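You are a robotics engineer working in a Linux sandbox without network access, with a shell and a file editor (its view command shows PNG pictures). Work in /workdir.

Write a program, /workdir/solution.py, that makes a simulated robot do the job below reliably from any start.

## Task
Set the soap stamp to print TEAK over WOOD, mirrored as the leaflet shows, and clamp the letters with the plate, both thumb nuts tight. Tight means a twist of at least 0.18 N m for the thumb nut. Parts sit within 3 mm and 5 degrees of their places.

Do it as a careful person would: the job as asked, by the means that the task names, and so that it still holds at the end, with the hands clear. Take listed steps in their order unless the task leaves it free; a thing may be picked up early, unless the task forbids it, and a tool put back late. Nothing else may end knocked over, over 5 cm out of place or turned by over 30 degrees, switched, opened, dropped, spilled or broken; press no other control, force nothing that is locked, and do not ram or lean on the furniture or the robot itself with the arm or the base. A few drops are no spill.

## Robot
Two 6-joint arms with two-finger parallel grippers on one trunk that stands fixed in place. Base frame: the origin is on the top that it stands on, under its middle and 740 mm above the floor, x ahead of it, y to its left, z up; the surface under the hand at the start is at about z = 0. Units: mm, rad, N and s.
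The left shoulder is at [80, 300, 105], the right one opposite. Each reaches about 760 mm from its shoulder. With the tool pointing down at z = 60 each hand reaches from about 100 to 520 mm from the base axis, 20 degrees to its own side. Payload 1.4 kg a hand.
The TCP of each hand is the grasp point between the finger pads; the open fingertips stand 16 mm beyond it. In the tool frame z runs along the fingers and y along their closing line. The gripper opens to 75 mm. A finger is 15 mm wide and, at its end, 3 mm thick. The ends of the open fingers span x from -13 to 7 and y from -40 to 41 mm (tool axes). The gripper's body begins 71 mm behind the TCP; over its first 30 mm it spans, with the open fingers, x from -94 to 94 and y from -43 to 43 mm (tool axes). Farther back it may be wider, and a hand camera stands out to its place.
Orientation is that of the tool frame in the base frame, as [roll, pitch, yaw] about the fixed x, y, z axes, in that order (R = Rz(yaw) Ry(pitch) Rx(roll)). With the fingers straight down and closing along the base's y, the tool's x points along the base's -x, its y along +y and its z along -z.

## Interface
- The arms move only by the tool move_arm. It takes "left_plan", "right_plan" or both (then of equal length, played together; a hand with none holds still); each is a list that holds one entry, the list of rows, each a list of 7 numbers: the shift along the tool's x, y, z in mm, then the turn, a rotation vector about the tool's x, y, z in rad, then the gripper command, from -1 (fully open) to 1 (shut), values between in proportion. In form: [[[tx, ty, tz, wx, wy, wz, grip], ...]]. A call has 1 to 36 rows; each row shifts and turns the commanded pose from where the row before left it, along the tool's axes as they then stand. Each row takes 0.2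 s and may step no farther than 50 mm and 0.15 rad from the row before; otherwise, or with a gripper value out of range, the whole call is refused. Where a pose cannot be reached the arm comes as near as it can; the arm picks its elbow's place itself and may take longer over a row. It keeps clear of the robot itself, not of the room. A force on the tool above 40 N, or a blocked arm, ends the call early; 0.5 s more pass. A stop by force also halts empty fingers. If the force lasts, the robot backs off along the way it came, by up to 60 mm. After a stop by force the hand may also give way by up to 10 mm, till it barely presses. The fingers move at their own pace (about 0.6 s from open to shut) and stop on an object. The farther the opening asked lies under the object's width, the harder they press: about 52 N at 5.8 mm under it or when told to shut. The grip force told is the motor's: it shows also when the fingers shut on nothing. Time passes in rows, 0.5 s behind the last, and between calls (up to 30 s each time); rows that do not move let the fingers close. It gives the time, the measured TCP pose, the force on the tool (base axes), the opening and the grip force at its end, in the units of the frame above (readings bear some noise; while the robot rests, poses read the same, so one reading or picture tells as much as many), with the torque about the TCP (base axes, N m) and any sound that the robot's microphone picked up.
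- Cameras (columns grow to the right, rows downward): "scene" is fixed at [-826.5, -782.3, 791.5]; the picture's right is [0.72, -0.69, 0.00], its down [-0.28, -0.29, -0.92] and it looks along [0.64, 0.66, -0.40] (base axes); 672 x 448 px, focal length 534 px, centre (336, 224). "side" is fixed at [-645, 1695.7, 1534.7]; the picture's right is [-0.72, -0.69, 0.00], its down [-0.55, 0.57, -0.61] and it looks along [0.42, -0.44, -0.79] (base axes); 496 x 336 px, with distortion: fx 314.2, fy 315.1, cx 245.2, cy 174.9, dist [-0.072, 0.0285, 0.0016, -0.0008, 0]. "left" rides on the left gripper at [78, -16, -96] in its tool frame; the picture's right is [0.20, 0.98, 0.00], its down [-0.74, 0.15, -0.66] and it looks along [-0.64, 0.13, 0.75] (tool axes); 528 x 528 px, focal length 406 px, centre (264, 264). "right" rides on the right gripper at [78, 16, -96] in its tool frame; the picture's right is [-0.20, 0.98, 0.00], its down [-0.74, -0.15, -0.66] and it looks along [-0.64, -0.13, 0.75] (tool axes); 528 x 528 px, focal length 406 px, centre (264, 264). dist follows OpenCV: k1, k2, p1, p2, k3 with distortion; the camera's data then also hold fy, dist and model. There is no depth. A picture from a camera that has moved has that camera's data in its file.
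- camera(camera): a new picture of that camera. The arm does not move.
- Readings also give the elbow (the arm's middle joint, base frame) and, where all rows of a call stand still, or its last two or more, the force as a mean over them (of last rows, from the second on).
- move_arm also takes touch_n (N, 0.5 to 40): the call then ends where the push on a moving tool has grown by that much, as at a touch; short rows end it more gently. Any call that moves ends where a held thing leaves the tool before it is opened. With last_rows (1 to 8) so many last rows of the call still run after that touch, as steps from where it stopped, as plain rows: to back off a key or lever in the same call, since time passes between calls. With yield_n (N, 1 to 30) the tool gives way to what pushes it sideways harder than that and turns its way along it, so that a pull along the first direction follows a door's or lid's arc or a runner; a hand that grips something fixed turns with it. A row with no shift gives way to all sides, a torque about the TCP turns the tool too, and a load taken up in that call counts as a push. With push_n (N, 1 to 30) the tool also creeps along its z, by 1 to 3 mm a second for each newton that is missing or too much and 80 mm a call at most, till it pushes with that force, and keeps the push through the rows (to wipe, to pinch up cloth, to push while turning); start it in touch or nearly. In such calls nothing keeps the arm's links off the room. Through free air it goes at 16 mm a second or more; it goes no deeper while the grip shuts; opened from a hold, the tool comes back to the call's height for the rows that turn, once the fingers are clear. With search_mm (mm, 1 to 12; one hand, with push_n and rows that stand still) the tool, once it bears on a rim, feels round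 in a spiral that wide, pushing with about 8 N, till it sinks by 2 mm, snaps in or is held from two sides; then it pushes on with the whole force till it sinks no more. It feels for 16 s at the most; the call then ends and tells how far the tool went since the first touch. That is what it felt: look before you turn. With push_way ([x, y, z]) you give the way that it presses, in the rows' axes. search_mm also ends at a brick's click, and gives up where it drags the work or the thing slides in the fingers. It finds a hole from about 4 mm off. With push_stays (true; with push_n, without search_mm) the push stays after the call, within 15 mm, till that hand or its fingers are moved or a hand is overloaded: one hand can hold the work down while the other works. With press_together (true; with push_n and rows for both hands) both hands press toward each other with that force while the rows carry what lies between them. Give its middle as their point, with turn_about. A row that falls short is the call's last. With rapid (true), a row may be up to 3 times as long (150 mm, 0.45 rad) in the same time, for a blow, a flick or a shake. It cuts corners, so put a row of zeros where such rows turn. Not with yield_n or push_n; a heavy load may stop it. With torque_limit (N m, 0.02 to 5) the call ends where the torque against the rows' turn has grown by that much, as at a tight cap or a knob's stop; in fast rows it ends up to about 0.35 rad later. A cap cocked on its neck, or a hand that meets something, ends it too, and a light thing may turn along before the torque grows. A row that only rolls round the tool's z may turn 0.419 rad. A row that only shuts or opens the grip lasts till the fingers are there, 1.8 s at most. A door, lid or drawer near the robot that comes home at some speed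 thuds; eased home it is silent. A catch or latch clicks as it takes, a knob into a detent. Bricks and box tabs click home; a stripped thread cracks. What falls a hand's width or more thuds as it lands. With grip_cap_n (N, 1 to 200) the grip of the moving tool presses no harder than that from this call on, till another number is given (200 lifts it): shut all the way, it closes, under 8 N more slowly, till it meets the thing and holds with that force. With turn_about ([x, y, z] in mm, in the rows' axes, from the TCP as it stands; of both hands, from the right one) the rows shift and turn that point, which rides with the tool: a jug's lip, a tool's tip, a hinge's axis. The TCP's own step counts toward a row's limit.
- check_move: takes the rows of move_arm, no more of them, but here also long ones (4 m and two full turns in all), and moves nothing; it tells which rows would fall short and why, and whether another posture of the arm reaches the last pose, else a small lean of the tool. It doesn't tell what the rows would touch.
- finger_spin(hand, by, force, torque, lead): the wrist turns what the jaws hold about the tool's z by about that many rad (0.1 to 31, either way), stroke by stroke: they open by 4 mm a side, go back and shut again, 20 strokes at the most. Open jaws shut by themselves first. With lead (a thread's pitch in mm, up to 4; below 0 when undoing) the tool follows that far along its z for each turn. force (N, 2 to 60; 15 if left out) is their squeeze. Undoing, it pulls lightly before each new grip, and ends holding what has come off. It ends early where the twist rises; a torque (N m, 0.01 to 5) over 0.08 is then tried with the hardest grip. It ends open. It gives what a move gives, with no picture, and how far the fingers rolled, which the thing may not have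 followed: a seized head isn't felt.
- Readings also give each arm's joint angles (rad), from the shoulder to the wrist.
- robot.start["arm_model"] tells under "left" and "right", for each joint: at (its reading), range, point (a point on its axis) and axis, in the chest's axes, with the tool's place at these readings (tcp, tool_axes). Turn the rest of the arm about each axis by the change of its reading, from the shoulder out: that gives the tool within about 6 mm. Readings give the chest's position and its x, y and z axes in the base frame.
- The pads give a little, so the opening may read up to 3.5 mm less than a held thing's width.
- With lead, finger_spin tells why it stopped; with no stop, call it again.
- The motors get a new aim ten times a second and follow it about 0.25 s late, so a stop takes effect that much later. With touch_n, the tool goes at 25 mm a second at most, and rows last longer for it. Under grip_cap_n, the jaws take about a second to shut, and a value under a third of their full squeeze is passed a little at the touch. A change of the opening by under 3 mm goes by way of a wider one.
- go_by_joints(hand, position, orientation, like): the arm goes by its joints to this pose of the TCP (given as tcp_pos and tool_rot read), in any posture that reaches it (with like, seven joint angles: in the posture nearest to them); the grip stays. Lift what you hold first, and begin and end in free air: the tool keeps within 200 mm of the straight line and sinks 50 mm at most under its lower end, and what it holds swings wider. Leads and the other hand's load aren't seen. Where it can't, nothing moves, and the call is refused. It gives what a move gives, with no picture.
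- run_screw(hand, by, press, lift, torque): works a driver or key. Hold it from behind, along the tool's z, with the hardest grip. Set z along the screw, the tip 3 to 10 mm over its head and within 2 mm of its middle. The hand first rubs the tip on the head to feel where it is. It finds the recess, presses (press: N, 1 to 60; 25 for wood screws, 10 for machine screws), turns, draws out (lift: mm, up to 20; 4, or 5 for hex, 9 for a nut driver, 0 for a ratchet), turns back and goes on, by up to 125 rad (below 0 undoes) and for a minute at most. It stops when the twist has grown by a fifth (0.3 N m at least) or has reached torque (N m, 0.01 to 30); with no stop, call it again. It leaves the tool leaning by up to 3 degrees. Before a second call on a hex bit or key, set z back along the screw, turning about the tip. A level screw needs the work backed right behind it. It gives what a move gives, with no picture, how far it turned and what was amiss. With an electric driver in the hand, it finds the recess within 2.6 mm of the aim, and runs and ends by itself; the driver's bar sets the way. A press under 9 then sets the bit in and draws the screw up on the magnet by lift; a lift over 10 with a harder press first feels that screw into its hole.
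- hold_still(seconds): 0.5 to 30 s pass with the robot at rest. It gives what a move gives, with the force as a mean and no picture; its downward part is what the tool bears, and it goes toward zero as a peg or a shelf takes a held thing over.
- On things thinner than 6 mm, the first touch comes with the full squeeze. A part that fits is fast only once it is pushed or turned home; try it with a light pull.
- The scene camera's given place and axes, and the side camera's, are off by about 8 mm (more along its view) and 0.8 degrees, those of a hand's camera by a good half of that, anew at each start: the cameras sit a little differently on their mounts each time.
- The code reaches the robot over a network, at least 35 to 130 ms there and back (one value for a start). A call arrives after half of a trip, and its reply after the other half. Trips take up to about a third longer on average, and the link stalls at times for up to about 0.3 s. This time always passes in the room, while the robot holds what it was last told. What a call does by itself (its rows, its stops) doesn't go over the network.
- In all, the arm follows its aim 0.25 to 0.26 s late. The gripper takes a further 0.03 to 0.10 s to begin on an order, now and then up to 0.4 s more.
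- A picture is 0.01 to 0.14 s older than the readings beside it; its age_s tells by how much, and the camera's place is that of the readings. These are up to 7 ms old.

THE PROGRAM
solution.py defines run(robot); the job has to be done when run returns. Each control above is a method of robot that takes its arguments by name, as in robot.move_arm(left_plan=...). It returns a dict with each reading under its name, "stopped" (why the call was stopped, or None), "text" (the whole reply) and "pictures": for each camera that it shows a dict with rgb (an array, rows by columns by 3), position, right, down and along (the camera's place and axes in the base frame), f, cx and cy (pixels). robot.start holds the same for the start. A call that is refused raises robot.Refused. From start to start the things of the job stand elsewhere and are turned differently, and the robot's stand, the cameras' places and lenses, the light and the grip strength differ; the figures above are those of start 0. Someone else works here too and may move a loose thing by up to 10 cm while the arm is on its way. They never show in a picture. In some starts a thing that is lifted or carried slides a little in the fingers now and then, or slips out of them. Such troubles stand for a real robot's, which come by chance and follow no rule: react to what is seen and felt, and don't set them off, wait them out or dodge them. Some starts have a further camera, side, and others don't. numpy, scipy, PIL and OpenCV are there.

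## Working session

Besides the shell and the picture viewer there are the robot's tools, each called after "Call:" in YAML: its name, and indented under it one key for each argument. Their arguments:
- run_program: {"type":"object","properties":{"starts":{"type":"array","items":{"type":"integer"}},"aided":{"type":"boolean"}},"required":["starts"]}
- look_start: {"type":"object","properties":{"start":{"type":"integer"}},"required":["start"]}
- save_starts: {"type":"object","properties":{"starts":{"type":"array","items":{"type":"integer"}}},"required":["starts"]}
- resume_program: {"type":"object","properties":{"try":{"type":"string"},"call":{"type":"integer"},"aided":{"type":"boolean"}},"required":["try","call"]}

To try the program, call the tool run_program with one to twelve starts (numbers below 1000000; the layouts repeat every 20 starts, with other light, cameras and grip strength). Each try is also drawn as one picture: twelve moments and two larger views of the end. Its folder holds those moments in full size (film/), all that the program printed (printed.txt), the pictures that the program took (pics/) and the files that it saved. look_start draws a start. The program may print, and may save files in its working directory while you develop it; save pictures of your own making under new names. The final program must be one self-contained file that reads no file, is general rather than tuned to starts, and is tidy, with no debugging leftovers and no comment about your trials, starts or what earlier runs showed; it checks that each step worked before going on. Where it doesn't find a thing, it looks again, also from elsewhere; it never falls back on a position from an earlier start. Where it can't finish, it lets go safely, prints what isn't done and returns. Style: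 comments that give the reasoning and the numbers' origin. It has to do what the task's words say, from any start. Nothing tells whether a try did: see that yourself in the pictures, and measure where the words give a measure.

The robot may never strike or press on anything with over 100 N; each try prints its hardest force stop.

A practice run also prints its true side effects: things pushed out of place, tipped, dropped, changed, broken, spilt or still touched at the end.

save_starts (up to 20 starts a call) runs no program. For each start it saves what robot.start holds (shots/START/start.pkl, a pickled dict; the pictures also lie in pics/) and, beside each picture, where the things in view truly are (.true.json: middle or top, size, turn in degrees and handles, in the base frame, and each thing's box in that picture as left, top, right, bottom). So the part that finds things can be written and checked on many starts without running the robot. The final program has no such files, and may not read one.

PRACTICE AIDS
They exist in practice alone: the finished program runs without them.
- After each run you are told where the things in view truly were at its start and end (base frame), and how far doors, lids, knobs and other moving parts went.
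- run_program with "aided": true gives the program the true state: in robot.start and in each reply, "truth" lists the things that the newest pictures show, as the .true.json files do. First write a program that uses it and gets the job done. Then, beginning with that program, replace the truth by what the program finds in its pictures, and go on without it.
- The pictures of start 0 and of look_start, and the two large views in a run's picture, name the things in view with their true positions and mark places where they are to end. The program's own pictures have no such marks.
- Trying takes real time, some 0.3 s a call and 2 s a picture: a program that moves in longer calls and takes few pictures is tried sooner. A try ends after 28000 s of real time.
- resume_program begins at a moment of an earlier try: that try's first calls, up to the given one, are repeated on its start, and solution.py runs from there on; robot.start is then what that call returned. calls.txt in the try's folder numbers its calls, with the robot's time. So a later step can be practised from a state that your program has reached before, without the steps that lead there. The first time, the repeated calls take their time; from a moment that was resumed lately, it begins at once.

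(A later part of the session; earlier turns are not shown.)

```bash
cd /workdir; sed -n 58,92p src/i_job.py; cat src/b_shapes.py; cat dev/hook.py
```

```text
        """Calibrates an arm on pictures of the holder from five unlike poses."""
        shots, poses, good = [], [], 0
        while good < 5 and len(poses) < 12:
            if self.face(self.bench.holder[:3, 3], poses, (15, 45), arms=[arm]) is None:
                continue
            shot = arm.shoot()
            shots.append(shot)
            guess = self.bench.holder
            if good < 2:
                guess = search_flat([shot], HOLDER, HOLDER_TOP, guess[:2, 3], 60)[0][1]
                guess = guess @ pose(rotation=turn(np.pi * Z * (guess[:3, 1] @ self.bench.holder[:3, 1] < 0)))
            fit = fit_shape(shot, HOLDER, shot.seen_from_here(guess), weights(10, 10, 15, 0.06, 0.06, 0.07), 25, restarts=12)
            dbg("fit", "calib", shot, HOLDER, fit)  #DBG
            if fit.share > 0.75 and fit.matched > 80:
                good += 1
                self.holder_views.append((arm, shot.joints, fit))
                self.calibrate()
        if good < 2:
            raise Failure(f"the {arm.side} hand's camera does not make out the holder")
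        return shots

    def calibrate(self):
        """Finds the joints' offsets and the holder's place that agree best with all its pictures."""
        spreads, usual = np.tile(ERROR_SPREADS, 2), np.tile(USUAL_ERRORS, 2)
        # Beside the fit's own error there is the play of the joints: 0.4 mm and 0.002 rad.
        play = np.diag(np.square([0.4] * 3 + [0.002] * 3))
        roots = [np.linalg.cholesky(np.linalg.inv(np.linalg.inv(fit.information + 1e-6 * np.eye(6)) + play)).T
                 for _, _, fit in self.holder_views]

        def misses(values):
            holder = lying_flat(*values[-3:-1], HOLDER_TOP, values[-1])
            errors = dict(zip(self.arms, values[:-3].reshape(2, -1)))
            return np.concatenate([(values[:-3] - usual) / spreads] + [
                root @ difference(fit.frame, arm.hand @ inverse(arm.tool_at(joints, errors[arm])) @ holder)
                for root, (arm, joints, fit) in zip(roots, self.holder_views)])
# ----------------------------------------------------------------------------------------------
# The parts. All sizes were measured in hand-camera pictures.
# The holder's frame lies in the middle of its top face: x to the reader's right, y towards the
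# leaflet. A block's frame lies in the middle of its sole, y towards the top of its letter. The
# frames of the plate and of a nut lie in the middle of the underside.
# ----------------------------------------------------------------------------------------------

BOARD_TOP, BOARD_SIZE, BOARD_Y = 9.0, (850.0, 300.0), -30.0
HOLDER_TOP, HOLDER_SIZE = 24.2, (184.0, 72.0, 15.2)
POCKET_SIZE, POCKET_DEPTH, PITCH, ROW_Y = (15.8, 20.8), 7.0, 18.0, 17.0
STUD_X, STUD_TOP = 74.0, 15.0
BODY, BODY_TOP, FOOT, FOOT_TOP, LETTER_SIZE, LETTER_TOP = 15.0, 32.0, 20.0, 7.0, 12.0, 34.5
ROUNDING = 0.6          # by so much their rounded edges make blocks and plate look slimmer
PLATE_SIZE, WINDOW_SIZE, HOLE = (180.0, 58.0, 5.0), (71.8, 16.6), 7.3
PLATE_SEAT = 1.0        # the plate lies on the blocks' feet
RESTS_X, RESTS_Y, RESTS_TOP = 54.0, -115.0, 19.0
NUT_RADIUS, NUT_HEIGHT, COLLAR_RADIUS, COLLAR_HEIGHT, BORE = 14.0, 16.0, 8.0, 5.0, 6.0
FLAT, NUT_WIDTH = 30 * DEG, 27.0        # a nut's wheel has twelve flats
NUT_OPENING = 36.0      # the fingers pass round the wheel, and clear of the letters
TIGHT = 0.35            # N m: twice what is asked, since torques are only reckoned from the motors
THREAD = 1.0            # mm a turn: the studs are M6
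NUT_TURNS = 6 * 2 * np.pi               # a nut slips 3 mm onto its stud, and is then 6 mm over the plate
LEAFLET_Y, LEAFLET_WIDTH, LEAFLET_HEIGHT, LEAFLET_LEAN = 138.0, 420.0, 265.0, 28 * DEG
WALL_Y = 335.0

# Mirrored, each word runs from right to left, and the first word lies in the far row. This is
# also the order of the leaflet's steps.
SLOTS = [(letter, (1.5 - place) * PITCH, row * ROW_Y)
         for word, row in (("TEAK", 1), ("WOOD", -1)) for place, letter in enumerate(word)]

OUTLINE, RIM = range(2)             # kinds of edge: convex, or round an opening


def rectangle(x, y, width, depth):
    return [(x + i * width / 2, y + j * depth / 2) for i, j in ((-1, -1), (1, -1), (1, 1), (-1, 1))]


def polygon(x, y, radius, corners):
    angles = np.arange(corners) * 2 * np.pi / corners
    return np.c_[x + radius * np.cos(angles), y + radius * np.sin(angles)]


def circle(radius, z):
    return np.c_[polygon(0, 0, radius, 24), np.full(24, z)]


def prism_corners(outline, low, high):
    return np.array([(*corner, z) for z in (low, high) for corner in outline])


class Shape:
    """A part made of upright prisms, with points along its edges for matching it to pictures.

    Extras are further prisms of it, whose own edges don't show clearly.
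    """

    def __init__(self, colour, prisms, openings=(), step=2.0, extras=()):
        self.colour = colour
        self.solids = [prism_corners(*prism) for prism in prisms]
        self.bulk = self.solids + [prism_corners(*prism) for prism in extras]
        self.planes = [np.unique(ConvexHull(solid).equations.round(5), axis=0) for solid in self.bulk]
        self.corners = np.vstack(self.bulk)
        self.middle = (self.corners.min(0) + self.corners.max(0)) / 2
        # It rests on those faces of its hull over which its middle lies.
        hull = np.unique(ConvexHull(self.corners).equations.round(5), axis=0)
        feet = self.middle - hull[:, :3] * (hull @ np.r_[self.middle, 1])[:, None]
        self.ups = -hull[(feet @ hull[:, :3].T + hull[:, 3] < 0.01).all(1), :3]
        rows = []
        for outline, low, high in prisms:
            rows += self._ring(outline, high, Z, OUTLINE, step) + self._ring(outline, low, -Z, OUTLINE, step)
            normals = self._normals(outline)
            for i, corner in enumerate(outline):
                rows += self._line((*corner, low), (*corner, high), normals[i - 1], normals[i], OUTLINE, step)
        for outline, z in openings:
            rows += self._ring(outline, z, Z, RIM, step)
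        self.edges = np.array(rows)
        # Where one prism stands on another, the edges between them are no part of the outline.
        below = self.edges[:, :3] + 0.2 * self.edges[:, 6:9] - 0.2 * self.edges[:, 9:12]
        self.edges = self.edges[~self.contains(below) | (self.edges[:, 12] == RIM)]

    @staticmethod
    def _normals(outline):
        along = unit(np.roll(outline, -1, 0) - np.array(outline))
        return np.c_[along[:, 1], -along[:, 0], np.zeros(len(along))]

    def _ring(self, outline, z, face, kind, step):
        walls = self._normals(outline) * (-1 if kind == RIM else 1)
        return [row for i, wall in enumerate(walls) for row in self._line(
            (*outline[i], z), (*outline[(i + 1) % len(walls)], z), face, wall, kind, step)]

    @staticmethod
    def _line(start, end, face, other_face, kind, step):
        """Rows of point, direction, the normals of both faces and kind; none right at a corner."""
        start, end = np.array(start, float), np.array(end, float)
        length = norm(end - start)
        count, spare = max(1, round(length / step)), min(0.6, 0.2 * length)
        places = spare + (np.arange(count) + 0.5) / count * (length - 2 * spare)
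        return [np.r_[start + unit(end - start) * place, unit(end - start), face, other_face, kind]
                for place in places]

    def levelled(self, frame, within=np.inf):
        """The frame turned to the nearest way of resting, unless that moves a corner by more than so many mm."""
        axis = np.cross(frame[:3, :3] @ self.ups[(self.ups @ frame[2, :3]).argmax()], Z)
        level = turn_about(apply(frame, self.middle), unit(axis) * np.arcsin(norm(axis))) @ frame
        return level if np.abs(apply(level, self.corners) - apply(frame, self.corners)).max() < within else frame

    def grounded(self, frame):
        return shifted(frame, -apply(frame, self.corners)[:, 2].min() * Z)

    def resting(self, up):
        """The frame in which it rests over the origin with this side up."""
        return self.grounded(pose(rotation=turn(unit(np.cross(up, Z)) * np.arccos(up[2]))) @ pose(-self.middle))

    def leans(self, frame):
        return (self.ups @ frame[2, :3]).max() < np.cos(DEG)

    def contains(self, points):
        return np.any([(points @ p[:, :3].T + p[:, 3] < 0).all(1) for p in self.planes], axis=0)

    def meets(self, eye, points, beyond=False):
        """Whether the rays from the eye enter the part before these points (or at all)."""
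        hit = np.zeros(len(points), bool)
        for planes in self.planes:
            start = planes[:, :3] @ eye + planes[:, 3] + 0.05
            rate = (points - eye) @ planes[:, :3].T
            crossing = -start / np.where(np.abs(rate) < 1e-9, 1e-9, rate)
            enters = np.where(rate < 0, crossing, 0).max(1)
            leaves = np.where(rate >= 0, crossing, np.inf).min(1)
            hit |= (enters < leaves) & (beyond | (enters < 0.997))
        return hit


def holder_shape():
    length, depth, height = HOLDER_SIZE
    shape = Shape("blue", [(rectangle(0, 0, length, depth), -height, 0)],
                  [(rectangle(x, y, *POCKET_SIZE), 0) for _, x, y in SLOTS], step=3.5)
    # Wooden stops hide the middle of each side up to 8.5 mm under the top face.
    edges = shape.edges
    behind_stop = (edges[:, 8] < -0.5) & ((np.abs(edges[:, 0]) < 54) | (np.abs(edges[:, 1]) < 23))
    edges[behind_stop, :3] += 0.5 * edges[behind_stop, 9:12] + (height - 8.5) * Z
    return shape


def plate_shape():
    length, depth, height = PLATE_SIZE
    openings = [(outline, height) for side in (-1, 1) for outline in (
        rectangle(0, side * ROW_Y, *WINDOW_SIZE), polygon(side * STUD_X, 0, HOLE / 2, 12))]
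    return Shape("steel", [(rectangle(0, 0, length - ROUNDING, depth - ROUNDING), 0, height)], openings, step=3.0)


HOLDER = holder_shape()
PLATE = plate_shape()
BLOCK = Shape("brass", [(rectangle(0, 0, BODY - ROUNDING, FOOT - ROUNDING), 0.2, FOOT_TOP),
                        (rectangle(0, 0, BODY - ROUNDING, BODY - ROUNDING), FOOT_TOP, BODY_TOP)], step=1.6,
              extras=[(rectangle(0, 0, LETTER_SIZE, LETTER_SIZE), BODY_TOP + 0.2, LETTER_TOP)])
# A nut is a red wheel on a steel collar, which the wheel hides from above.
NUT = Shape("red", [(polygon(0, 0, NUT_RADIUS, 12), COLLAR_HEIGHT, NUT_HEIGHT)],
            [(polygon(0, 0, BORE / 2, 12), NUT_HEIGHT)], step=2.4,
            extras=[(polygon(0, 0, COLLAR_RADIUS, 8), 0, COLLAR_HEIGHT - 0.2)])


# ---- development hook (never in the final program) ----
import pickle,time,sys,traceback,os
np.set_printoptions(precision=2,suppress=True,linewidth=200)
_L=dict(calls=0,pics=0,t=0,truth={},n=0,t0=time.time());_out=None;MAXPICS=330
def P(*a):
    print('[c%d p%d t%.0f]'%(_L['calls'],_L['pics'],_L['t']),*[round(x,2) if isinstance(x,float) else x for x in a],file=_out,flush=True)
class Spy:
    def __init__(s,r): s.r=r;s.start=r.start;s.Refused=r.Refused;s.see(r.start)
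    def see(s,o):
        _L['t']=o.get('time',_L['t'])
        _L['now']=o.get('truth') or []
        if o.get('truth'):
            names={t['name'] for t in o['truth']}
            for t in o['truth']:
                k=[k for k,v in _L['truth'].items() if v['name']==t['name'] and (t['name'] not in('thumb nut','letter o block') or norm(np.subtract(v['centre'],t['centre']))<20)]
                _L['truth'][k[0] if k else len(_L['truth'])]=t
    def __getattr__(s,n):
        def f(**k):
            if _L['pics']>MAXPICS: raise SystemExit('budget')
            o=getattr(s.r,n)(**k);_L['calls']+=1;_L['pics']+=len(o.get('pictures') or {});s.see(o)
            extra=[l for l in o['text'].split('\n') if not l.startswith(('time:','left_','right_','chest')) and l.strip() and 'joints allow' not in l]
            extra=[l for l in extra if 'changed by as much' not in l];st=o.get('stopped');st=None if st and 'changed by as much' in st else st
            if n!='camera' and (st or extra): P(n,'stop:',st,'|',' / '.join(extra)[:420])
            return o
        return f
def _gauge():
    h=[t for t in _L['truth'].values() if t['name']=='type holder']
    if not h or 'bench' not in _L: return np.eye(4)
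    return lying_flat(*h[0]['centre'][:2],HOLDER_TOP,h[0]['yaw']*DEG)@inverse(_L['bench'].holder)
def _near(thing):
    key='block' if thing.shape is BLOCK else 'nut' if thing.shape is NUT else 'plate'
    c=[t for t in _L['truth'].values() if key in t['name']]
    if not c: return ''
    m=apply(_gauge(),thing.middle)
    t=min(c,key=lambda t:norm(m-t['centre']));return f"| true {t['name'][6:9]} d={np.round(m-t['centre'],1)} yaw {t['yaw']} tilt {t['tilt']}"
_SH={'brass':BLOCK,'red':NUT,'steel':PLATE}
def _save(j,tag):
    def th(t): return {**t.__dict__,'shape':t.shape.colour}
    S=dict(arms=[{**{k:v for k,v in a.__dict__.items() if k not in('robot','bench')},'open_shot':a.open_shot.__dict__,'held':a.held and th(a.held)} for a in j.arms],
           bench={**j.bench.__dict__,'things':[th(t) for t in j.bench.things]},truth=_L['truth'])
    pickle.dump(S,open(f'state_{tag}.pkl','wb'));P('STATE',tag,'at call',_L['calls'])
def _load(robot,path):
    S=pickle.load(open(path,'rb'));j=Job(robot)
    def th(d):
        t=Thing(_SH[d['shape']],d['frame']);t.__dict__.update({**d,'shape':t.shape});return t
    j.bench.__dict__.update({**S['bench'],'things':[th(d) for d in S['bench']['things']]});j.bench.set_holder(j.bench.holder)
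    for a,d in zip(j.arms,S['arms']):
        s=Shot.__new__(Shot);s.__dict__.update(d['open_shot']);a.__dict__.update({**d,'open_shot':s,'held':d['held'] and th(d['held'])})
    _L['bench']=j.bench;_L['truth']=S['truth'];return j
def _th(t): return f"{t.shape.colour} {t.letter} {t.lead:.2f} w{t.worth*1e3:.1f} {t.middle.round()} yaw {yaw_of(t.frame)/DEG:.0f} tilt {np.arccos(np.clip(t.frame[2,2],-1,1))/DEG:.0f} {_near(t)}"
def _draw(tag,shot,shape,frame,text):
    k=2;im=cv2.resize(np.clip(shot.rgb[:,:,::-1],0,255).astype('u1'),None,fx=k,fy=k,interpolation=cv2.INTER_CUBIC)
    m=match_edges(shot,shape,frame,shot.blank()==0,2,True)
    if m is not None:
        u=shot.project(frame,m[0]);res=((m[1]-u)*m[2]).sum(1)
        for p,e in zip(u,res): cv2.circle(im,tuple(np.round(((p+.5)*k-.5)*16).astype(int)),18,(0,255,0) if abs(e)<.9 else (0,0,255),-1,cv2.LINE_AA,4)
    im=im[::-1,::-1].copy();cv2.putText(im,f"p{_L['pics']} {tag} {text}",(4,30),0,1,(0,255,255),2)
    _L['n']+=1;cv2.imwrite(f"o{_L['pics']:03d}_{tag}.jpg",im,[cv2.IMWRITE_JPEG_QUALITY,80])
def dbg(what,*a):
    if what=='note': P(*a)
    elif what=='fit':
        tag,shot,shape,fit=a[:4];d=difference(a[4],fit.frame) if len(a)>4 else np.zeros(6)
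        P('  fit',tag,'%.2f'%fit.share,fit.matched,d[:3],d[3:]/DEG);_draw(tag,shot,shape,fit.frame,'%.2f'%fit.share)
    elif what=='calib':
        j,m=a
        if len(j.holder_views)%10==0: P('calib rms %.2f'%np.sqrt((m**2).mean()),j.bench.holder[:2,3],yaw_of(j.bench.holder)/DEG,*[np.r_[x.errors[:6]/DEG,x.errors[12:15],x.errors[15:]/DEG].round(1) for x in j.arms]);_L['bench']=j.bench
    elif what=='state': _save(*a)
    elif what=='survey':
        for t in a[0].bench.things: P(' ',_th(t))
    elif what=='plan':
        t,p=a;P('PLAN',_th(t))
        if p: T=t.frame@p[1]@p.approach.skew;P('    ',p[0].side,'direct' if p.direct else 'relay',p.approach.opening,p.approach.room,(turn_vector(p.approach.skew)/DEG).round(),'grip',p[1][:3,3].round(1),'z',p[1][:3,2].round(2),'joints',(p[0].joints_for(T)/DEG).round(),'cpu %.0f'%time.process_time())
    elif what=='take': P('  take',a[0].letter,'%.2f w%.1f'%(a[0].lead,a[0].worth*1e3),a[1][:3],a[1][3:]/DEG,_near(a[0]))
    elif what=='lag':
        arm,lag,r=a;_LAG.append((_L['calls'],arm.side,arm.aim.copy(),lag,bool(r['stopped']),arm.held is not None,arm.force.copy()))
        if norm(lag[:3])>6: P('  LAG',arm.side,arm.aim[:3,:3]@lag[:3],lag[3:]/DEG,arm.force)
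    elif what=='grip': P('  grip w',a[0].width,'miss',a[1][:3],a[1][3:]/DEG,'f',a[0].force)
    elif what=='down': P('  down at',a[1][:3,3].round(),'dz',a[0].tool[2,3]-a[1][2,3],'f',a[0].force)
_run=run;_LAG=[];_META=[]
_shoot=Arm.shoot
def _sh(s):
    o=_shoot(s);_META.append(dict(call=_L['calls'],pic=_L['pics'],side=s.side,opening=o.opening,camera=o.camera,hand=s.hand,white=s.white,holder=s.bench.holder,grip=s.grip if s.held else None,held=s.held and s.held.shape.colour,
        things=[(t.shape.colour,t.frame,t.letter,t.in_place) for t in s.bench.things],truth=list(_L['truth'].values()),now=_L['now']));return o
Arm.shoot=_sh
def run(robot):
    global _out
    _out=open('log.txt','w')
    try: _run(Spy(robot))
    except BaseException: P(traceback.format_exc());print(traceback.format_exc().strip().split(chr(10))[-1][:150])
    pickle.dump((_LAG,_META),open('meta.pkl','wb'))
    P('END real %.0f cpu %.0f'%(time.time()-_L['t0'],time.process_time()))
```

```bash
cd /workdir; cat /tmp/t9.py; cat dev/lg.sh; cat dev/ed.py; cat dev/x_fault.py; cat dev/x_drop.py; cat build.sh; ls runs | tail -40
```

```text
def dbg(*a):pass
exec(open('/workdir/dev/lib.py').read())
import glob,re
np.set_printoptions(precision=2,suppress=True,linewidth=160)
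def vec(s): return np.array([float(x) for x in s.split()])
rows=[]
for d in sorted(glob.glob('/workdir/runs/02[2-4]_*')):
    try: j,_=load_state(d+'/state_survey.pkl');M={m['pic']:m for m in load_run(d.split('/')[-1])}
    except Exception: continue
    H=j.bench.holder;fit=None
    for l in open(d+'/log.txt'):
        p=re.match(r'\[c\d+ p(\d+)',l)
        if not p: continue
        p=int(p.group(1));v=re.findall(r'\[([-\d. e+]+)\]',l)
        if 'fit holder' in l: fit=np.r_[float(l.split('holder')[1].split()[0]),vec(v[0]),vec(v[1])]
        if '   down [' in l: down=vec(v[0])
        if ' over [' in l: tch=[]
        if ' touch [' in l: tch.append(np.r_[vec(v[0]),vec(v[1])[2]])
        if 'straight' in l and p in M:
            m=M[p];load=m['camera']@m['hand']@inverse(m['grip']);at=apply(inverse(H),load[:3,3]);eye=apply(inverse(H),m['camera'][:3,3])
            s=np.array([1,-np.sign(at[1]),1]);ray=unit(eye-at*(1,1,0))*s
            f=fit.copy();f[1:4]*=s
            rows.append(np.r_[vec(v[0]),vec(v[1])[2],ray,f,down,tch[-1]])
R=np.array(rows);print(len(R));pickle.dump(R,open('/tmp/R.pkl','wb'))
print('mean',R[:,:3].mean(0),'sd',R[:,:3].std(0))
z=R[:,2]+0.1*R[:,3];z-=z.mean()
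for i,n in ((0,'x'),(1,'y')):
    k=R[:,4+i]/R[:,6]
    A=np.c_[np.ones(len(R)),k*z,k];c=np.linalg.lstsq(A,R[:,i],rcond=None)[0];print(n,'coef',c,'sd',R[:,i].std().round(2),(R[:,i]-A@c).std().round(2))
    A=np.c_[np.ones(len(R)),R[:,8+i],k];c=np.linalg.lstsq(A,R[:,i],rcond=None)[0];print(n,' vs holder fit',c,(R[:,i]-A@c).std().round(2),'sd fit',R[:,8+i].std().round(2))
A=np.c_[np.ones(len(R)),R[:,10]];c=np.linalg.lstsq(A,z,rcond=None)[0];print('z vs fit z',c,z.std(),(z-A@c).std(),R[:,10].mean(),R[:,10].std())
print(np.percentile(R[:,:3],[1,5,25,50,75,95,99],axis=0))
#!/bin/bash
# lg.sh RUN [from_call] [to_call] : compact log without routine lines
awk -v a=${2:-0} -v b=${3:-99999} '{c=substr($1,3)+0; if(c>=a&&c<=b)print}' /workdir/runs/$1/log.txt | grep -v -E 'fit holder|fit calib|     over |     touch |     slid |   letter |stroke' | cut -c1-${W:-185}
def sub(path,old,new,count=1):
    s=open(path).read();assert old in s,(path,old[:60]);open(path,'w').write(s.replace(old,new,count))
def between(path,a,b,new):
    s=open(path).read();i=s.index(a);j=s.index(b,i) if b else len(s);open(path,'w').write(s[:i]+new+s[j:])

# ---- dev only: misjudges letters, to exercise take_out ----
_rng=np.random.default_rng(int(time.time()*1000+os.getpid())%2**31)
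_F={'early':int(_rng.integers(0,7)),'late':int(_rng.integers(0,8))}
_check=Job.check_letters
def _check2(s,pockets,arm=None):
    _check(s,pockets,arm)
    k='late' if len(pockets)>1 else 'early'
    if _F[k] is not None and s.pockets[_F[k]] in pockets:
        s.pockets[_F[k]].faulty=True;P('FORCED FAULT',k,_F[k]);_F[k]=None
Job.check_letters=_check2

# ---- dev only: lets parts fall in mid-carry to exercise the recovery ----
SKIP_LETTERS=True;DROPS={'red':3,'steel':1,'brass':0}
_rng=np.random.default_rng(int(time.time()*1000+os.getpid())%2**31)
_go=Worker.go
def _go2(s,arm,tool):
    c=arm.held and arm.held.shape.colour
    if c and DROPS[c]>0 and not arm.dropped:
        way=arm.route(tool)
        if way:
            DROPS[c]-=1;n=max(2,int(len(way)*_rng.uniform(.15,.95)))
            arm.send(arm.rows_through([forward(arm.side,j) for j in way[:n]],30))
            if c=='red' and DROPS[c]<2:
                for k in range(60):
                    t=shifted(arm.tool,(150-arm.tool[2,3])*Z)@pose(rotation=turn(_rng.choice([-1,1])*_rng.uniform(50,110-k)*DEG*Y))
                    js=np.linspace(arm.joints_for(shifted(arm.tool,(150-arm.tool[2,3])*Z)),arm.joints_for(t),15);room=s.bench.obstacles()
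                    if arm.margin(t)>.05 and all(room(placed(arm.tool_at(j),arm.outline()))>10 for j in js):
                        arm.send(arm.rows_through([forward(arm.side,j) for j in js],30));break
            P('FORCED DROP',c,arm.tool[:3,3].round(),arm.tool[:3,2].round(2))
            o=float(np.clip(1-(arm.width+10)/37.5,-1,1))
            arm.send([[0]*6+[o]]);arm.send([[0]*6+[1.]])
            raise Setback('forced drop')
    return _go(s,arm,tool)
Worker.go=_go2
if SKIP_LETTERS:
    def _steps(self):
        yield "plate", self.set_plate, self.plate_goal()
        for side in (-1, 1):
            yield "thumb nut", self.set_nut, self.nut_goal(side), side
    Job.steps=_steps
    NUT_TURNS+=2*np.pi
#!/bin/bash
# ./build.sh dev|final
cd /workdir
if [ "$1" = final ]; then cat src/[a-z]_*.py | grep -v '#DBG' > solution.py; else cat src/[a-z]_*.py dev/hook.py $2 > solution.py; fi
python3 -c "
import time;t=time.time()
import solution;print('built',round(time.time()-t,1),'s')"
021_start68
021_start70
021_start75
021_start78
022_start80
022_start81
022_start82
022_start83
022_start88
022_start89
022_start90
022_start91
022_start94
022_start95
022_start96
022_start98
023_start100
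023_start104
023_start105
023_start106
023_start107
023_start109
023_start112
023_start113
023_start114
023_start117
023_start118
023_start119
024_start120
024_start121
024_start122
024_start123
024_start124
024_start127
024_start128
024_start130
024_start134
024_start135
024_start138
024_start139
```

```bash
cd /workdir; cat > /tmp/t10.py <<'E'
import glob,re,numpy as np
np.set_printoptions(precision=1,suppress=True,linewidth=180)
def vec(s): return np.array([float(x) for x in s.split()])
A=[]
for d in sorted(glob.glob('/workdir/runs/02[2-4]_*')):
    cur=None
    for l in open(d+'/log.txt'):
        m=re.match(r'\[c(\d+) p\d+ t\d+\]\s+(over|touch|slid|eased|down|straight) \[([^\]]+)\] f \[([^\]]+)\]',l)
        if not m: continue
        if m[2]=='over': cur=dict(run=d[-12:],c=int(m[1]),ev=[]);A.append(cur)
        cur['ev'].append((m[2],vec(m[3]),vec(m[4])))
print(len(A))
ov=np.array([a['ev'][0][1] for a in A]);print('over',np.percentile(ov,[1,5,50,95,99],axis=0))
ok1=[a for a in A if a['ev'][-1][0]=='straight' and sum(e[0]=='slid' for e in a['ev'])==1]
ok2=[a for a in A if a['ev'][-1][0]=='straight' and sum(e[0]=='slid' for e in a['ev'])==2]
bad=[a for a in A if a['ev'][-1][0]!='straight']
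print(len(ok1),len(ok2),len(bad))
def last(a,k): return [e for e in a['ev'] if e[0] in k][-1]
S=np.array([np.r_[last(a,('slid','eased'))[1],last(a,('down',))[1],last(a,('straight',))[1],last(a,('touch',))[1]] for a in ok1])
print('slid down straight touch');print(np.percentile(S,[2,10,50,90,98],axis=0))
print(np.corrcoef(S[:,0],S[:,3])[0,1],np.corrcoef(S[:,1],S[:,4])[0,1],np.corrcoef(S[:,2],S[:,5])[0,1])
print('down-slid',np.percentile(S[:,3:6]-S[:,:3],[2,10,50,90,98],axis=0))
print('down-touch',np.percentile(S[:,5]-S[:,11],[2,10,50,90,98],axis=0))
for a in ok2+[b for b in bad if b['run'][:3]!='024' or b['run'][-3:] in('124','134','120','121','130','135','138')]:
    print(a['run'],a['c'],' '.join('%s%s'%(e[0][:2],e[1]) for e in a['ev'][1:]))
E
python3 /tmp/t10.py
```

```text
360
over [[-0.6  1.6  1.4]
 [ 1.3  2.2  2.4]
 [ 2.5  3.5  3.8]
 [ 3.8  4.9  5.6]
 [ 4.3  5.8  8.7]]
275 16 69
slid down straight touch
[[ -2.9  -2.3  -6.5  -1.3  -1.  -12.   -1.2  -0.9 -11.8   1.4   2.6  -5.9]
 [ -2.1  -1.6  -5.1  -0.5  -0.4 -10.9  -0.3  -0.2 -10.7   2.2   3.1  -4.8]
 [ -0.6  -0.4  -3.2   0.8   0.7  -9.1   1.1   0.8  -8.7   2.9   3.9  -3.1]
 [  1.    1.3  -1.5   2.1   1.8  -7.5   2.4   2.   -7.    3.7   4.7  -1.7]
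 [  1.8   2.   -0.4   2.9   2.5  -6.8   3.1   2.5  -5.8   4.3   5.2  -1.1]]
0.6973252609242419 0.45964463032516434 0.7559423588584928
down-slid [[-0.6 -1.4 -7.8]
 [-0.1 -0.5 -7.1]
 [ 1.5  1.3 -6. ]
 [ 2.3  2.1 -4.8]
 [ 2.7  2.4 -3.6]]
down-touch [-7.1 -6.7 -6.1 -5.5 -3.5]
/022_start82 205 to[ 2.7  3.5 -2. ] sl[ 1.9  0.4 -1.7] do[ 0.5  2.3 -2.7] sl[ 1.  -1.3 -2.2] do[ 0.1  0.3 -7.6] st[ 0.5  0.2 -7.4]
/022_start83 240 to[ 2.4  3.4 -0.9] sl[ 0.3  0.4 -0.3] do[-0.7  1.4 -1.3] sl[ 0.  -1.6 -0.6] do[ 0.  -0.3 -6.5] st[ 0.1 -0.  -5.8]
/022_start89 318 to[ 2.2  3.4 -1.1] sl[ 2.2  1.7 -0.2] do[ 2.6  1.6 -1.1] sl[ 0.5 -2.4 -1.6] do[-0.2 -0.6 -6.8] st[-0.2 -0.3 -6.3]
/022_start91 194 to[ 3.7  2.  -0.2] sl[3.1 2.  0.9] do[3.1 0.6 0.1] sl[1.2 1.3 0.6] do[ 0.9 -1.7 -5.2] st[ 1.7 -2.1 -4.7]
/022_start96 193 to[ 1.1  2.6 -0.9] sl[-0.3  0.7  0. ] do[-0.   0.9 -0.9] sl[-2.2 -0.4 -1.3] do[-2.6 -0.1 -6.6] st[-2.6 -0.3 -5.9]
023_start104 221 to[ 2.   4.1 -2.3] sl[ 0.2  1.6 -2.6] do[-0.7  2.  -2.9] sl[ 0.3 -0.  -3.2] do[ 0.3  0.1 -8.6] st[-0.6  0.8 -8. ]
023_start105 59 to[ 2.1  3.8 -2.8] sl[ 0.2  2.  -2.8] ea[ 0.1  1.9 -2.6] do[-1.2  2.4 -3.5] sl[-1.1 -0.  -3.5] do[-0.3 -0.6 -8.6] st[-1.2 -0.3 -8.5]
023_start109 261 to[ 1.6  3.1 -1.9] sl[ 0.8  0.3 -1.7] ea[ 0.8  0.4 -1.7] do[-0.   1.  -2.2] sl[ 0.8 -1.8 -0.7] do[ 0.2  0.2 -7.1] st[ 0.4 -0.1 -6.4]
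023_start117 182 to[ 3.4  3.  -1.1] sl[ 0.8 -1.  -0.5] do[ 2.3  0.6 -1.2] sl[ 0.6 -2.5 -0.1] do[ 2.1 -1.  -6.1] st[ 2.  -0.4 -5.7]
023_start119 313 to[1.3 2.4 0.8] sl[1.  2.7 2.4] ea[-0.5  0.7  2.5] do[0.8 1.2 1.1] sl[-1.5  0.5  2.5] ea[-3.1 -1.4  1.9] do[-2.3 -1.5 -5. ] st[-1.8 -1.8 -4.2]
024_start122 216 to[ 2.1  4.4 -1.8] sl[ 0.8  0.4 -1.3] do[-0.7  1.8 -2.2] sl[ 1.  -2.3 -1.5] do[-0.6 -0.4 -7.3] st[-0.7 -0.9 -7.2]
024_start123 199 to[ 3.3  3.7 -1.5] sl[ 0.7  0.2 -0.9] ea[ 0.7  0.2 -0.9] do[ 0.7  0.  -1.5] sl[ 1.  -1.5 -1.1] ea[ 0.8 -2.  -0.6] do[ 0.4 -2.3 -7.5] st[ 0.3 -2.  -6.5]
024_start124 276 to[ 2.1  4.5 -4. ] to[ 2.3  4.7 -4.5] sl[ 0.6  3.5 -4. ] ea[ 0.6  3.4 -3.9] do[ 0.9  3.4 -4.8] sl[ 0.8  2.9 -4.3] ea[ 0.8  0.7 -4. ] do[  1.5   0.4 -10.5] st[  2.    0.1 -10.2]
024_start128 278 to[ 3.7  4.6 -0.4] sl[ 0.6 -1.4  0.2] do[ 2.4  0.1 -0.5] sl[ 0.5 -2.6  0.2] do[ 2.7 -1.6 -5.7] st[ 3.  -1.  -5.6]
024_start130 261 to[ 2.8  3.7 -5.7] to[ 2.1  3.8 -8. ] to[ 3.2  3.4 -8.6] sl[ 0.2  2.3 -8. ] ea[-0.2  2.3 -7.9] do[ 2.7  0.9 -9.1] sl[-2.6  1.9 -7.2] do[ -0.4   1.3 -14.6] st[ -0.2   1.  -14.5]
024_start130 328 to[ 3.6  3.7 -1.9] sl[ 0.5  2.  -1.8] ea[ 0.7  1.7 -1.6] do[ 3.1  2.  -2.8] sl[-0.2 -0.8 -4.5] do[ 2.4  0.2 -8.1] st[ 2.3  0.  -8.2]
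/022_start80 229 to[ 2.9  4.  -2.3] sl[-2.  -3.6 -1.6] do[-1.  -1.4 -5.2] sl[-5.4 -3.5 -1.6] do[-2.3 -1.8 -4.5]
/022_start80 261 to[ 3.2  3.1 -2. ] sl[ 2.3  2.  -1.6] do[ 2.1  2.  -2.8] sl[ 1.7  1.9 -2. ] do[ 1.1  2.4 -2.9]
/022_start80 272 to[ 2.9  3.9 -2.4] sl[ 2.8  3.5 -2. ] do[ 2.9  3.6 -2.7] sl[ 1.7  1.7 -2.1] do[-0.4  2.4 -3.1]
/022_start80 283 to[ 1.8  5.5 -2.1] sl[ 1.8  4.4 -1.2] do[ 1.7  4.6 -2.3] sl[-1.   1.8 -2.1] do[-1.5  3.  -2.9]
/022_start81 169 to[ 1.7  4.4 -3.4] sl[ 0.4  3.5 -3.5] do[-0.9  3.1 -3.8] sl[ 0.1  3.2 -3.6] do[-1.   2.6 -3.9]
/022_start89 402 to[ 0.2  2.7 -1.9] sl[-0.2  1.4 -1.6] do[-2.3  2.2 -2.5] sl[-0.5  1.2 -1.8] do[-2.1  1.9 -2.5]
/022_start89 413 to[ 2.8  3.6 -4.8] sl[ 0.9 -0.7 -6.5] do[-0.7 -0.1 -6.6] sl[ 1.2 -0.7 -7.4] do[-0.8  0.1 -6.5]
/022_start89 424 to[ 3.  5. -4.] sl[ 0.4  0.3 -6.2] do[-1.5  1.1 -5.6] sl[ 0.4  0.1 -6.1] do[-1.6  1.  -5.5]
/022_start89 435 to[ 1.6  2.6 -3.3] sl[-0.5  0.7 -5.5] do[-1.7  0.9 -5.8] sl[-0.1 -0.1 -5.7] do[-2.1  0.8 -6.2]
/022_start89 446 to[ 3.4  2.7 -3.8] sl[-0.1 -0.1 -5.8] do[-1.4  0.2 -5.8] sl[ 0.7 -1.  -5.7] do[-1.1  0.1 -6. ]
/022_start89 457 to[ 2.   4.7 -4.1] sl[ 0.2  0.1 -5.6] do[-1.8  1.  -6.3] sl[-0.2 -0.1 -6.2] do[-2.1  0.6 -6.4]
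/022_start89 468 to[ 2.8  4.  -3.6] sl[-0.1  0.4 -5.4] do[-2.   1.3 -6.1] sl[ 0.   0.1 -5.8] do[-1.5  0.9 -6.1]
/022_start89 494 to[2.1 4.  4.5] sl[-0.3  1.5  6.7] do[2.9 3.7 4.5] sl[0.3 0.4 6.6] do[3.9 2.6 4.4]
/022_start89 505 to[2.6 4.  4.4] sl[3.4 0.9 5.8] do[7.4 3.1 4.4] sl[ 2.3 -1.9  4.2] do[ 4.7  0.6 -1.7]
/022_start89 516 to[ 5.1  1.4 -2.9] sl[ 2.5 -1.3  1.4] do[ 4.7  0.7 -4.2] sl[ 1.9 -1.8  0.8] do[ 4.8  1.  -4.6]
/022_start89 527 to[5.7 5.5 3.7] sl[1.8 0.7 6.3] do[5.8 3.1 4.8] sl[ 1.8 -2.3  4. ] do[ 4.1  0.4 -1.1]
/022_start89 538 to[8.  4.2 4.7] sl[4.2 0.3 7. ] do[7.9 2.6 5.7] sl[ 2.6 -2.   6.1] do[ 5.1 -0.5  0. ]
/022_start89 549 to[4.8 6.3 2.5] sl[1.6 0.6 4. ] do[5.9 2.6 2.5] sl[ 2.6 -1.9  3.4] do[ 3.7  0.3 -3.4]
/022_start89 560 to[4.7 3.4 1.8] sl[ 1.1 -1.3  1.7] do[ 2.9  0.9 -3.7] sl[ 1.3 -1.6 -1.6] do[ 3.2  0.7 -3.9]
/022_start91 94 to[ 2.5  4.2 -3.1] sl[-1.8 -2.5 -2.6] do[-1.3 -2.5 -4.3] sl[-2.8 -3.9 -2.7] do[-1.1 -2.9 -3.7]
/022_start91 267 to[ 1.9  3.4 -0.9] sl[ 1.1  2.9 -0.4] do[-1.9  2.9 -1.4] sl[-1.3  2.4 -0.5] do[-2.1  1.7 -1. ]
/022_start94 79 to[ 1.8  4.5 -1.9] sl[ 0.3  0.3 -1.9] do[ 0.4  0.3 -4.7] sl[ 0.1  0.2 -2.2] do[ 0.1  0.4 -5. ]
/022_start94 90 to[ 2.5  3.5 -2.2] sl[-1.7  0.8 -2.7] do[-1.3  0.8 -5.1] sl[-2.1  1.1 -2.6] do[-1.9  1.  -5.2]
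/022_start94 101 to[ 1.7  4.8 -2.6] sl[-2.7  0.7 -2.4] do[-3.   0.5 -5.2] sl[-4.2  0.  -1.8] do[-3.6  0.7 -5. ]
/022_start94 112 to[ 0.4  2.3 -2.2] sl[-2.6  0.  -1.6] do[-4.3 -0.4 -4.5] sl[-3.7  0.2 -1.6] do[-3.4 -1.1 -4.6]
023_start100 167 to[ 3.7  2.6 -2.8] sl[ 0.1 -2.3 -2.4] do[ 2.2 -1.1 -4.2] sl[-1.5 -5.1 -2.4] do[ 0.7 -3.3 -4. ]
023_start104 98 to[ 1.7  3.  -3.3] sl[-2.9 -3.6 -1.5] do[-0.7 -2.4 -2.9] sl[-2.4 -3.2 -1.4] do[-0.4 -2.1 -3.1]
023_start104 109 to[ 2.7  4.7 -3.5] sl[-0.  -1.4 -1.3] ea[-1.4 -2.7 -1.2] do[ 0.4 -1.4 -3.4] sl[-1.5 -1.8 -1.6] do[ 0.7 -0.7 -3.2]
023_start105 138 to[ 2.1  3.5 -3.4] sl[-1.7 -1.2 -3.2] ea[-1.8 -1.2 -3. ] do[-0.1 -0.3 -4.9] sl[-2.8 -2.6 -3.1] do[-0.9 -0.2 -4.9]
023_start105 150 to[ 2.8  4.2 -3.3] sl[-2.2 -3.9 -3. ] do[ 0.4 -2.6 -5.2] sl[-3.7 -4.7 -3.1] do[-1.1 -3.5 -4.7]
023_start105 161 to[ 4.7  4.3 -4.6] sl[ 0.1 -3.4 -3.3] do[ 2.3 -2.  -5. ] sl[-0.4 -3.4 -3.2] ea[-1.4 -3.4 -3.2] do[ 1.1 -1.7 -4.8]
023_start105 173 to[ 1.9  2.3 -3.4] sl[-2.4 -2.4 -3.4] do[-0.6 -0.5 -5.2] sl[-3.1 -2.2 -3.6] ea[-3.1 -2.1 -3.5] do[-1.5 -0.4 -5.5]
023_start105 185 to[ 4.4  2.4 -3.6] sl[-1.  -3.2 -3. ] do[ 1.6 -1.9 -4.8] sl[-1.9 -2.6 -3.1] ea[-2.  -2.6 -3.1] do[-0.4 -0.5 -4.9]
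023_start105 197 to[ 3.4  5.  -3.4] sl[-1.2 -2.6 -3.2] ea[-0.9 -2.6 -2.7] do[ 0.3 -0.6 -5. ] sl[-3.9 -3.8 -2.9] do[-1.  -2.6 -4.5]
023_start105 209 to[ 4.6  3.5 -4.6] sl[-0.6 -2.5 -3.2] do[ 0.8 -0.6 -5.2] sl[-3.1 -2.7 -3.6] do[-1.1 -0.1 -5.3]
023_start113 73 to[-0.2  2.2  5.8] sl[-1.   0.2  9.2] ea[-0.8  0.2  9.5] do[0.8 1.2 7.6] sl[-1.9  0.4  9.2] ea[-2.1  0.2  9.6] do[0.7 0.4 7.2]
023_start113 160 to[ 3.4  3.6 -3.5] sl[-1.8 -2.4 -2. ] do[-2.9 -3.6 -4. ] sl[-2.8 -2.6 -2.6] do[-2.1 -3.4 -4. ]
024_start120 171 to[ 1.7  4.8 -2.2] sl[-1.9 -2.8 -1.6] do[ 0.6 -1.4 -3.2] sl[-2.2 -3.8 -1.8] do[ 0.4 -2.  -3.3]
024_start120 182 to[ 4.5  2.7 -6.8] to[ 4.7  2.9 -8.3] to[ 4.8  3.2 -9.3] sl[ 2.1  0.5 -9.2] do[  3.6   2.  -11.4] sl[ 1.7  0.3 -9.6] do[  3.6   1.8 -11.1]
024_start124 96 to[ 3.   3.1 -4.4] to[ 3.1  3.5 -5.1] sl[-1.2 -1.5 -4.8] ea[-1.9 -1.5 -4.6] do[-0.  -0.  -6.1] sl[-3.3 -1.8 -4.5] do[-1.4  0.4 -6.6]
024_start124 109 to[ 2.9  4.5 -4.6] to[ 3.2  4.9 -5. ] sl[-1.1 -1.4 -4.3] ea[-1.7 -2.5 -3.8] do[ 1.3 -1.3 -5.8] sl[-4.9 -3.6 -3.8] do[-1.2 -2.4 -6.2]
024_start124 122 to[ 5.9  4.6 -4. ] to[ 6.5  4.9 -6.1] sl[ 1.9 -1.3 -3.9] ea[ 1.8 -1.5 -3.9] do[ 3.9 -0.4 -5.9] sl[-2.7 -1.  -4.2] do[-0.5  1.1 -6.6]
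024_start124 135 to[ 2.5  2.5 -4.5] to[ 2.4  2.8 -5.1] sl[-1.4 -0.4 -4.7] do[ 0.6  0.9 -6.3] sl[-2.9 -0.1 -5. ] do[-0.6  1.2 -6.6]
024_start124 303 to[ 4.   3.  -6.5] to[ 4.1  3.2 -6.9] to[ 3.9  2.8 -7.6] sl[ 1.8 -0.1 -7. ] ea[ 1.7 -0.1 -7. ] do[ 1.8  0.3 -8.7] sl[ 1.4 -0.  -6.9] ea[ 1.3 -0.1 -6.7] do[ 1.5 -0.1 -8.8]
024_start124 318 to[ 4.1  3.2 -4.6] to[ 4.   2.4 -6.2] sl[ 2.2  0.3 -5.3] do[ 2.4  0.7 -8. ] sl[ 2.1  0.3 -6.5] ea[ 2.1  0.3 -6.2] do[ 2.2  0.  -7.8]
024_start124 331 to[2.  3.4 1.5] sl[-2.  -0.4  3. ] ea[-2.2 -0.4  3.3] do[-1.4  1.6  1.7] sl[-2.9 -0.8  3.8] do[-2.5  1.6  2.1]
024_start124 343 to[1.7 3.1 1.6] sl[-2.   0.6  3. ] ea[-3.1  0.1  3. ] do[-2.8  1.6  1.4] sl[-5.8 -3.9  3.8] do[-4.6 -1.2  2.1]
024_start124 355 to[ 4.4  2.4 -5.3] to[ 4.2  2.1 -5.9] sl[ 2.8  0.5 -5.8] ea[ 2.8  0.5 -5.7] do[ 2.4  0.7 -7.6] sl[ 2.2  0.4 -5.5] ea[ 2.2  0.3 -4.9] do[ 2.5  0.4 -7.3]
024_start124 369 to[1.7 4.  1.4] sl[-2.9 -0.4  2.8] ea[-3.2 -0.6  3. ] do[-3.1  1.4  1.3] sl[-4.  -3.9  3.6] do[-2.6 -1.4  1.7]
024_start124 381 to[3.  4.  0.6] sl[-3.2 -0.4  1.7] do[-2.8  2.   0.1] sl[-2.9 -0.5  1.6] do[-2.8  1.5  0.4]
024_start134 260 to[ 2.9  4.5 -3.8] to[ 3.2  4.8 -4.1] sl[-0.2  0.5 -3.7] do[-0.5  0.3 -5.3] sl[-0.1  0.5 -3.2] do[-1.2  0.8 -5.3]
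024_start134 272 to[ 2.1  3.8 -4.1] to[ 2.5  3.9 -5. ] sl[-0.5  0.2 -4. ] do[-1.1  0.8 -6.3] sl[-1.1 -0.1 -4.3] ea[-1.1 -0.1 -4.3] do[-2.1  0.2 -6.2]
024_start134 285 to[ 3.1  5.9 -3.9] to[ 4.2  6.8 -4.4] sl[-0.  -0.2 -3.4] ea[-1.1 -1.2 -3.4] do[-1.6 -0.3 -5.6] sl[-2.4 -1.7 -3.2] do[-2.5 -1.1 -5.5]
024_start134 298 to[ 1.1  2.7 -3.9] to[ 1.1  2.6 -4.6] sl[-0.7 -0.2 -3.9] ea[-0.7 -0.2 -3.9] do[-1.6  0.5 -5.9] sl[-2.3 -1.1 -3.8] do[-2.1 -0.8 -6.2]
024_start134 311 to[ 3.2  2.5 -3.9] to[ 4.6  3.4 -7.6] to[  4.9   3.3 -10.1] sl[ 5.   3.2 -9.8] do[  3.4   3.1 -12.9] sl[  4.4   2.4 -10.2] do[  2.4   2.6 -12.8]
024_start134 324 to[ 0.8  4.9 -3. ] sl[-2.9 -1.5 -2.9] ea[-2.9 -1.5 -2.9] do[-3.3 -0.  -5.2] sl[-5.1 -3.7 -2.1] do[-4.2 -2.3 -4.7]
024_start134 336 to[ 3.1  4.2 -3.3] sl[-0.8 -1.4 -3. ] do[-1.3 -0.6 -5.6] sl[-2.2 -1.  -3.2] ea[-2.8 -2.  -3. ] do[-2.4 -1.3 -5.3]
024_start134 487 to[ 1.7  3.7 -5.5] to[ 1.6  3.6 -8.2] to[  1.9   3.5 -10. ] sl[-0.4  1.1 -9.5] do[  0.8   2.2 -12. ] sl[-0.9  0.6 -8.2] do[  0.8   2.4 -12.2]
024_start135 180 to[ 3.3  2.5 -6.5] to[ 2.8  2.7 -8.2] to[ 3.   2.8 -8.9] sl[ 0.3  0.5 -8.1] do[  1.7   1.6 -10.3] sl[-0.1  0.2 -8.5] do[  2.1   1.8 -10.2]
024_start135 370 to[ 3.1  2.8 -6. ] to[ 3.   2.9 -8.2] to[ 2.8  2.7 -8.9] sl[ 0.3  0.8 -8.3] do[  1.5   1.5 -10.5] sl[-0.2  0.3 -7.6] do[  2.    2.  -10.2]
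024_start138 103 to[ 3.1  1.9 -6. ] to[ 3.4  1.8 -8. ] to[ 3.6  2.4 -9.8] sl[ 1.2  0.5 -9.5] do[  3.    1.3 -10.9] sl[ 1.1  0.1 -9.2] do[  2.7   1.3 -11. ]
024_start138 116 to[ 4.1  2.9 -4.6] to[ 4.2  2.5 -7.9] to[ 4.3  2.5 -9.9] sl[ 1.7  0.7 -9.6] do[  3.3   1.8 -11.2] sl[ 1.8  0.7 -9.6] do[  3.2   1.6 -11.2]
```

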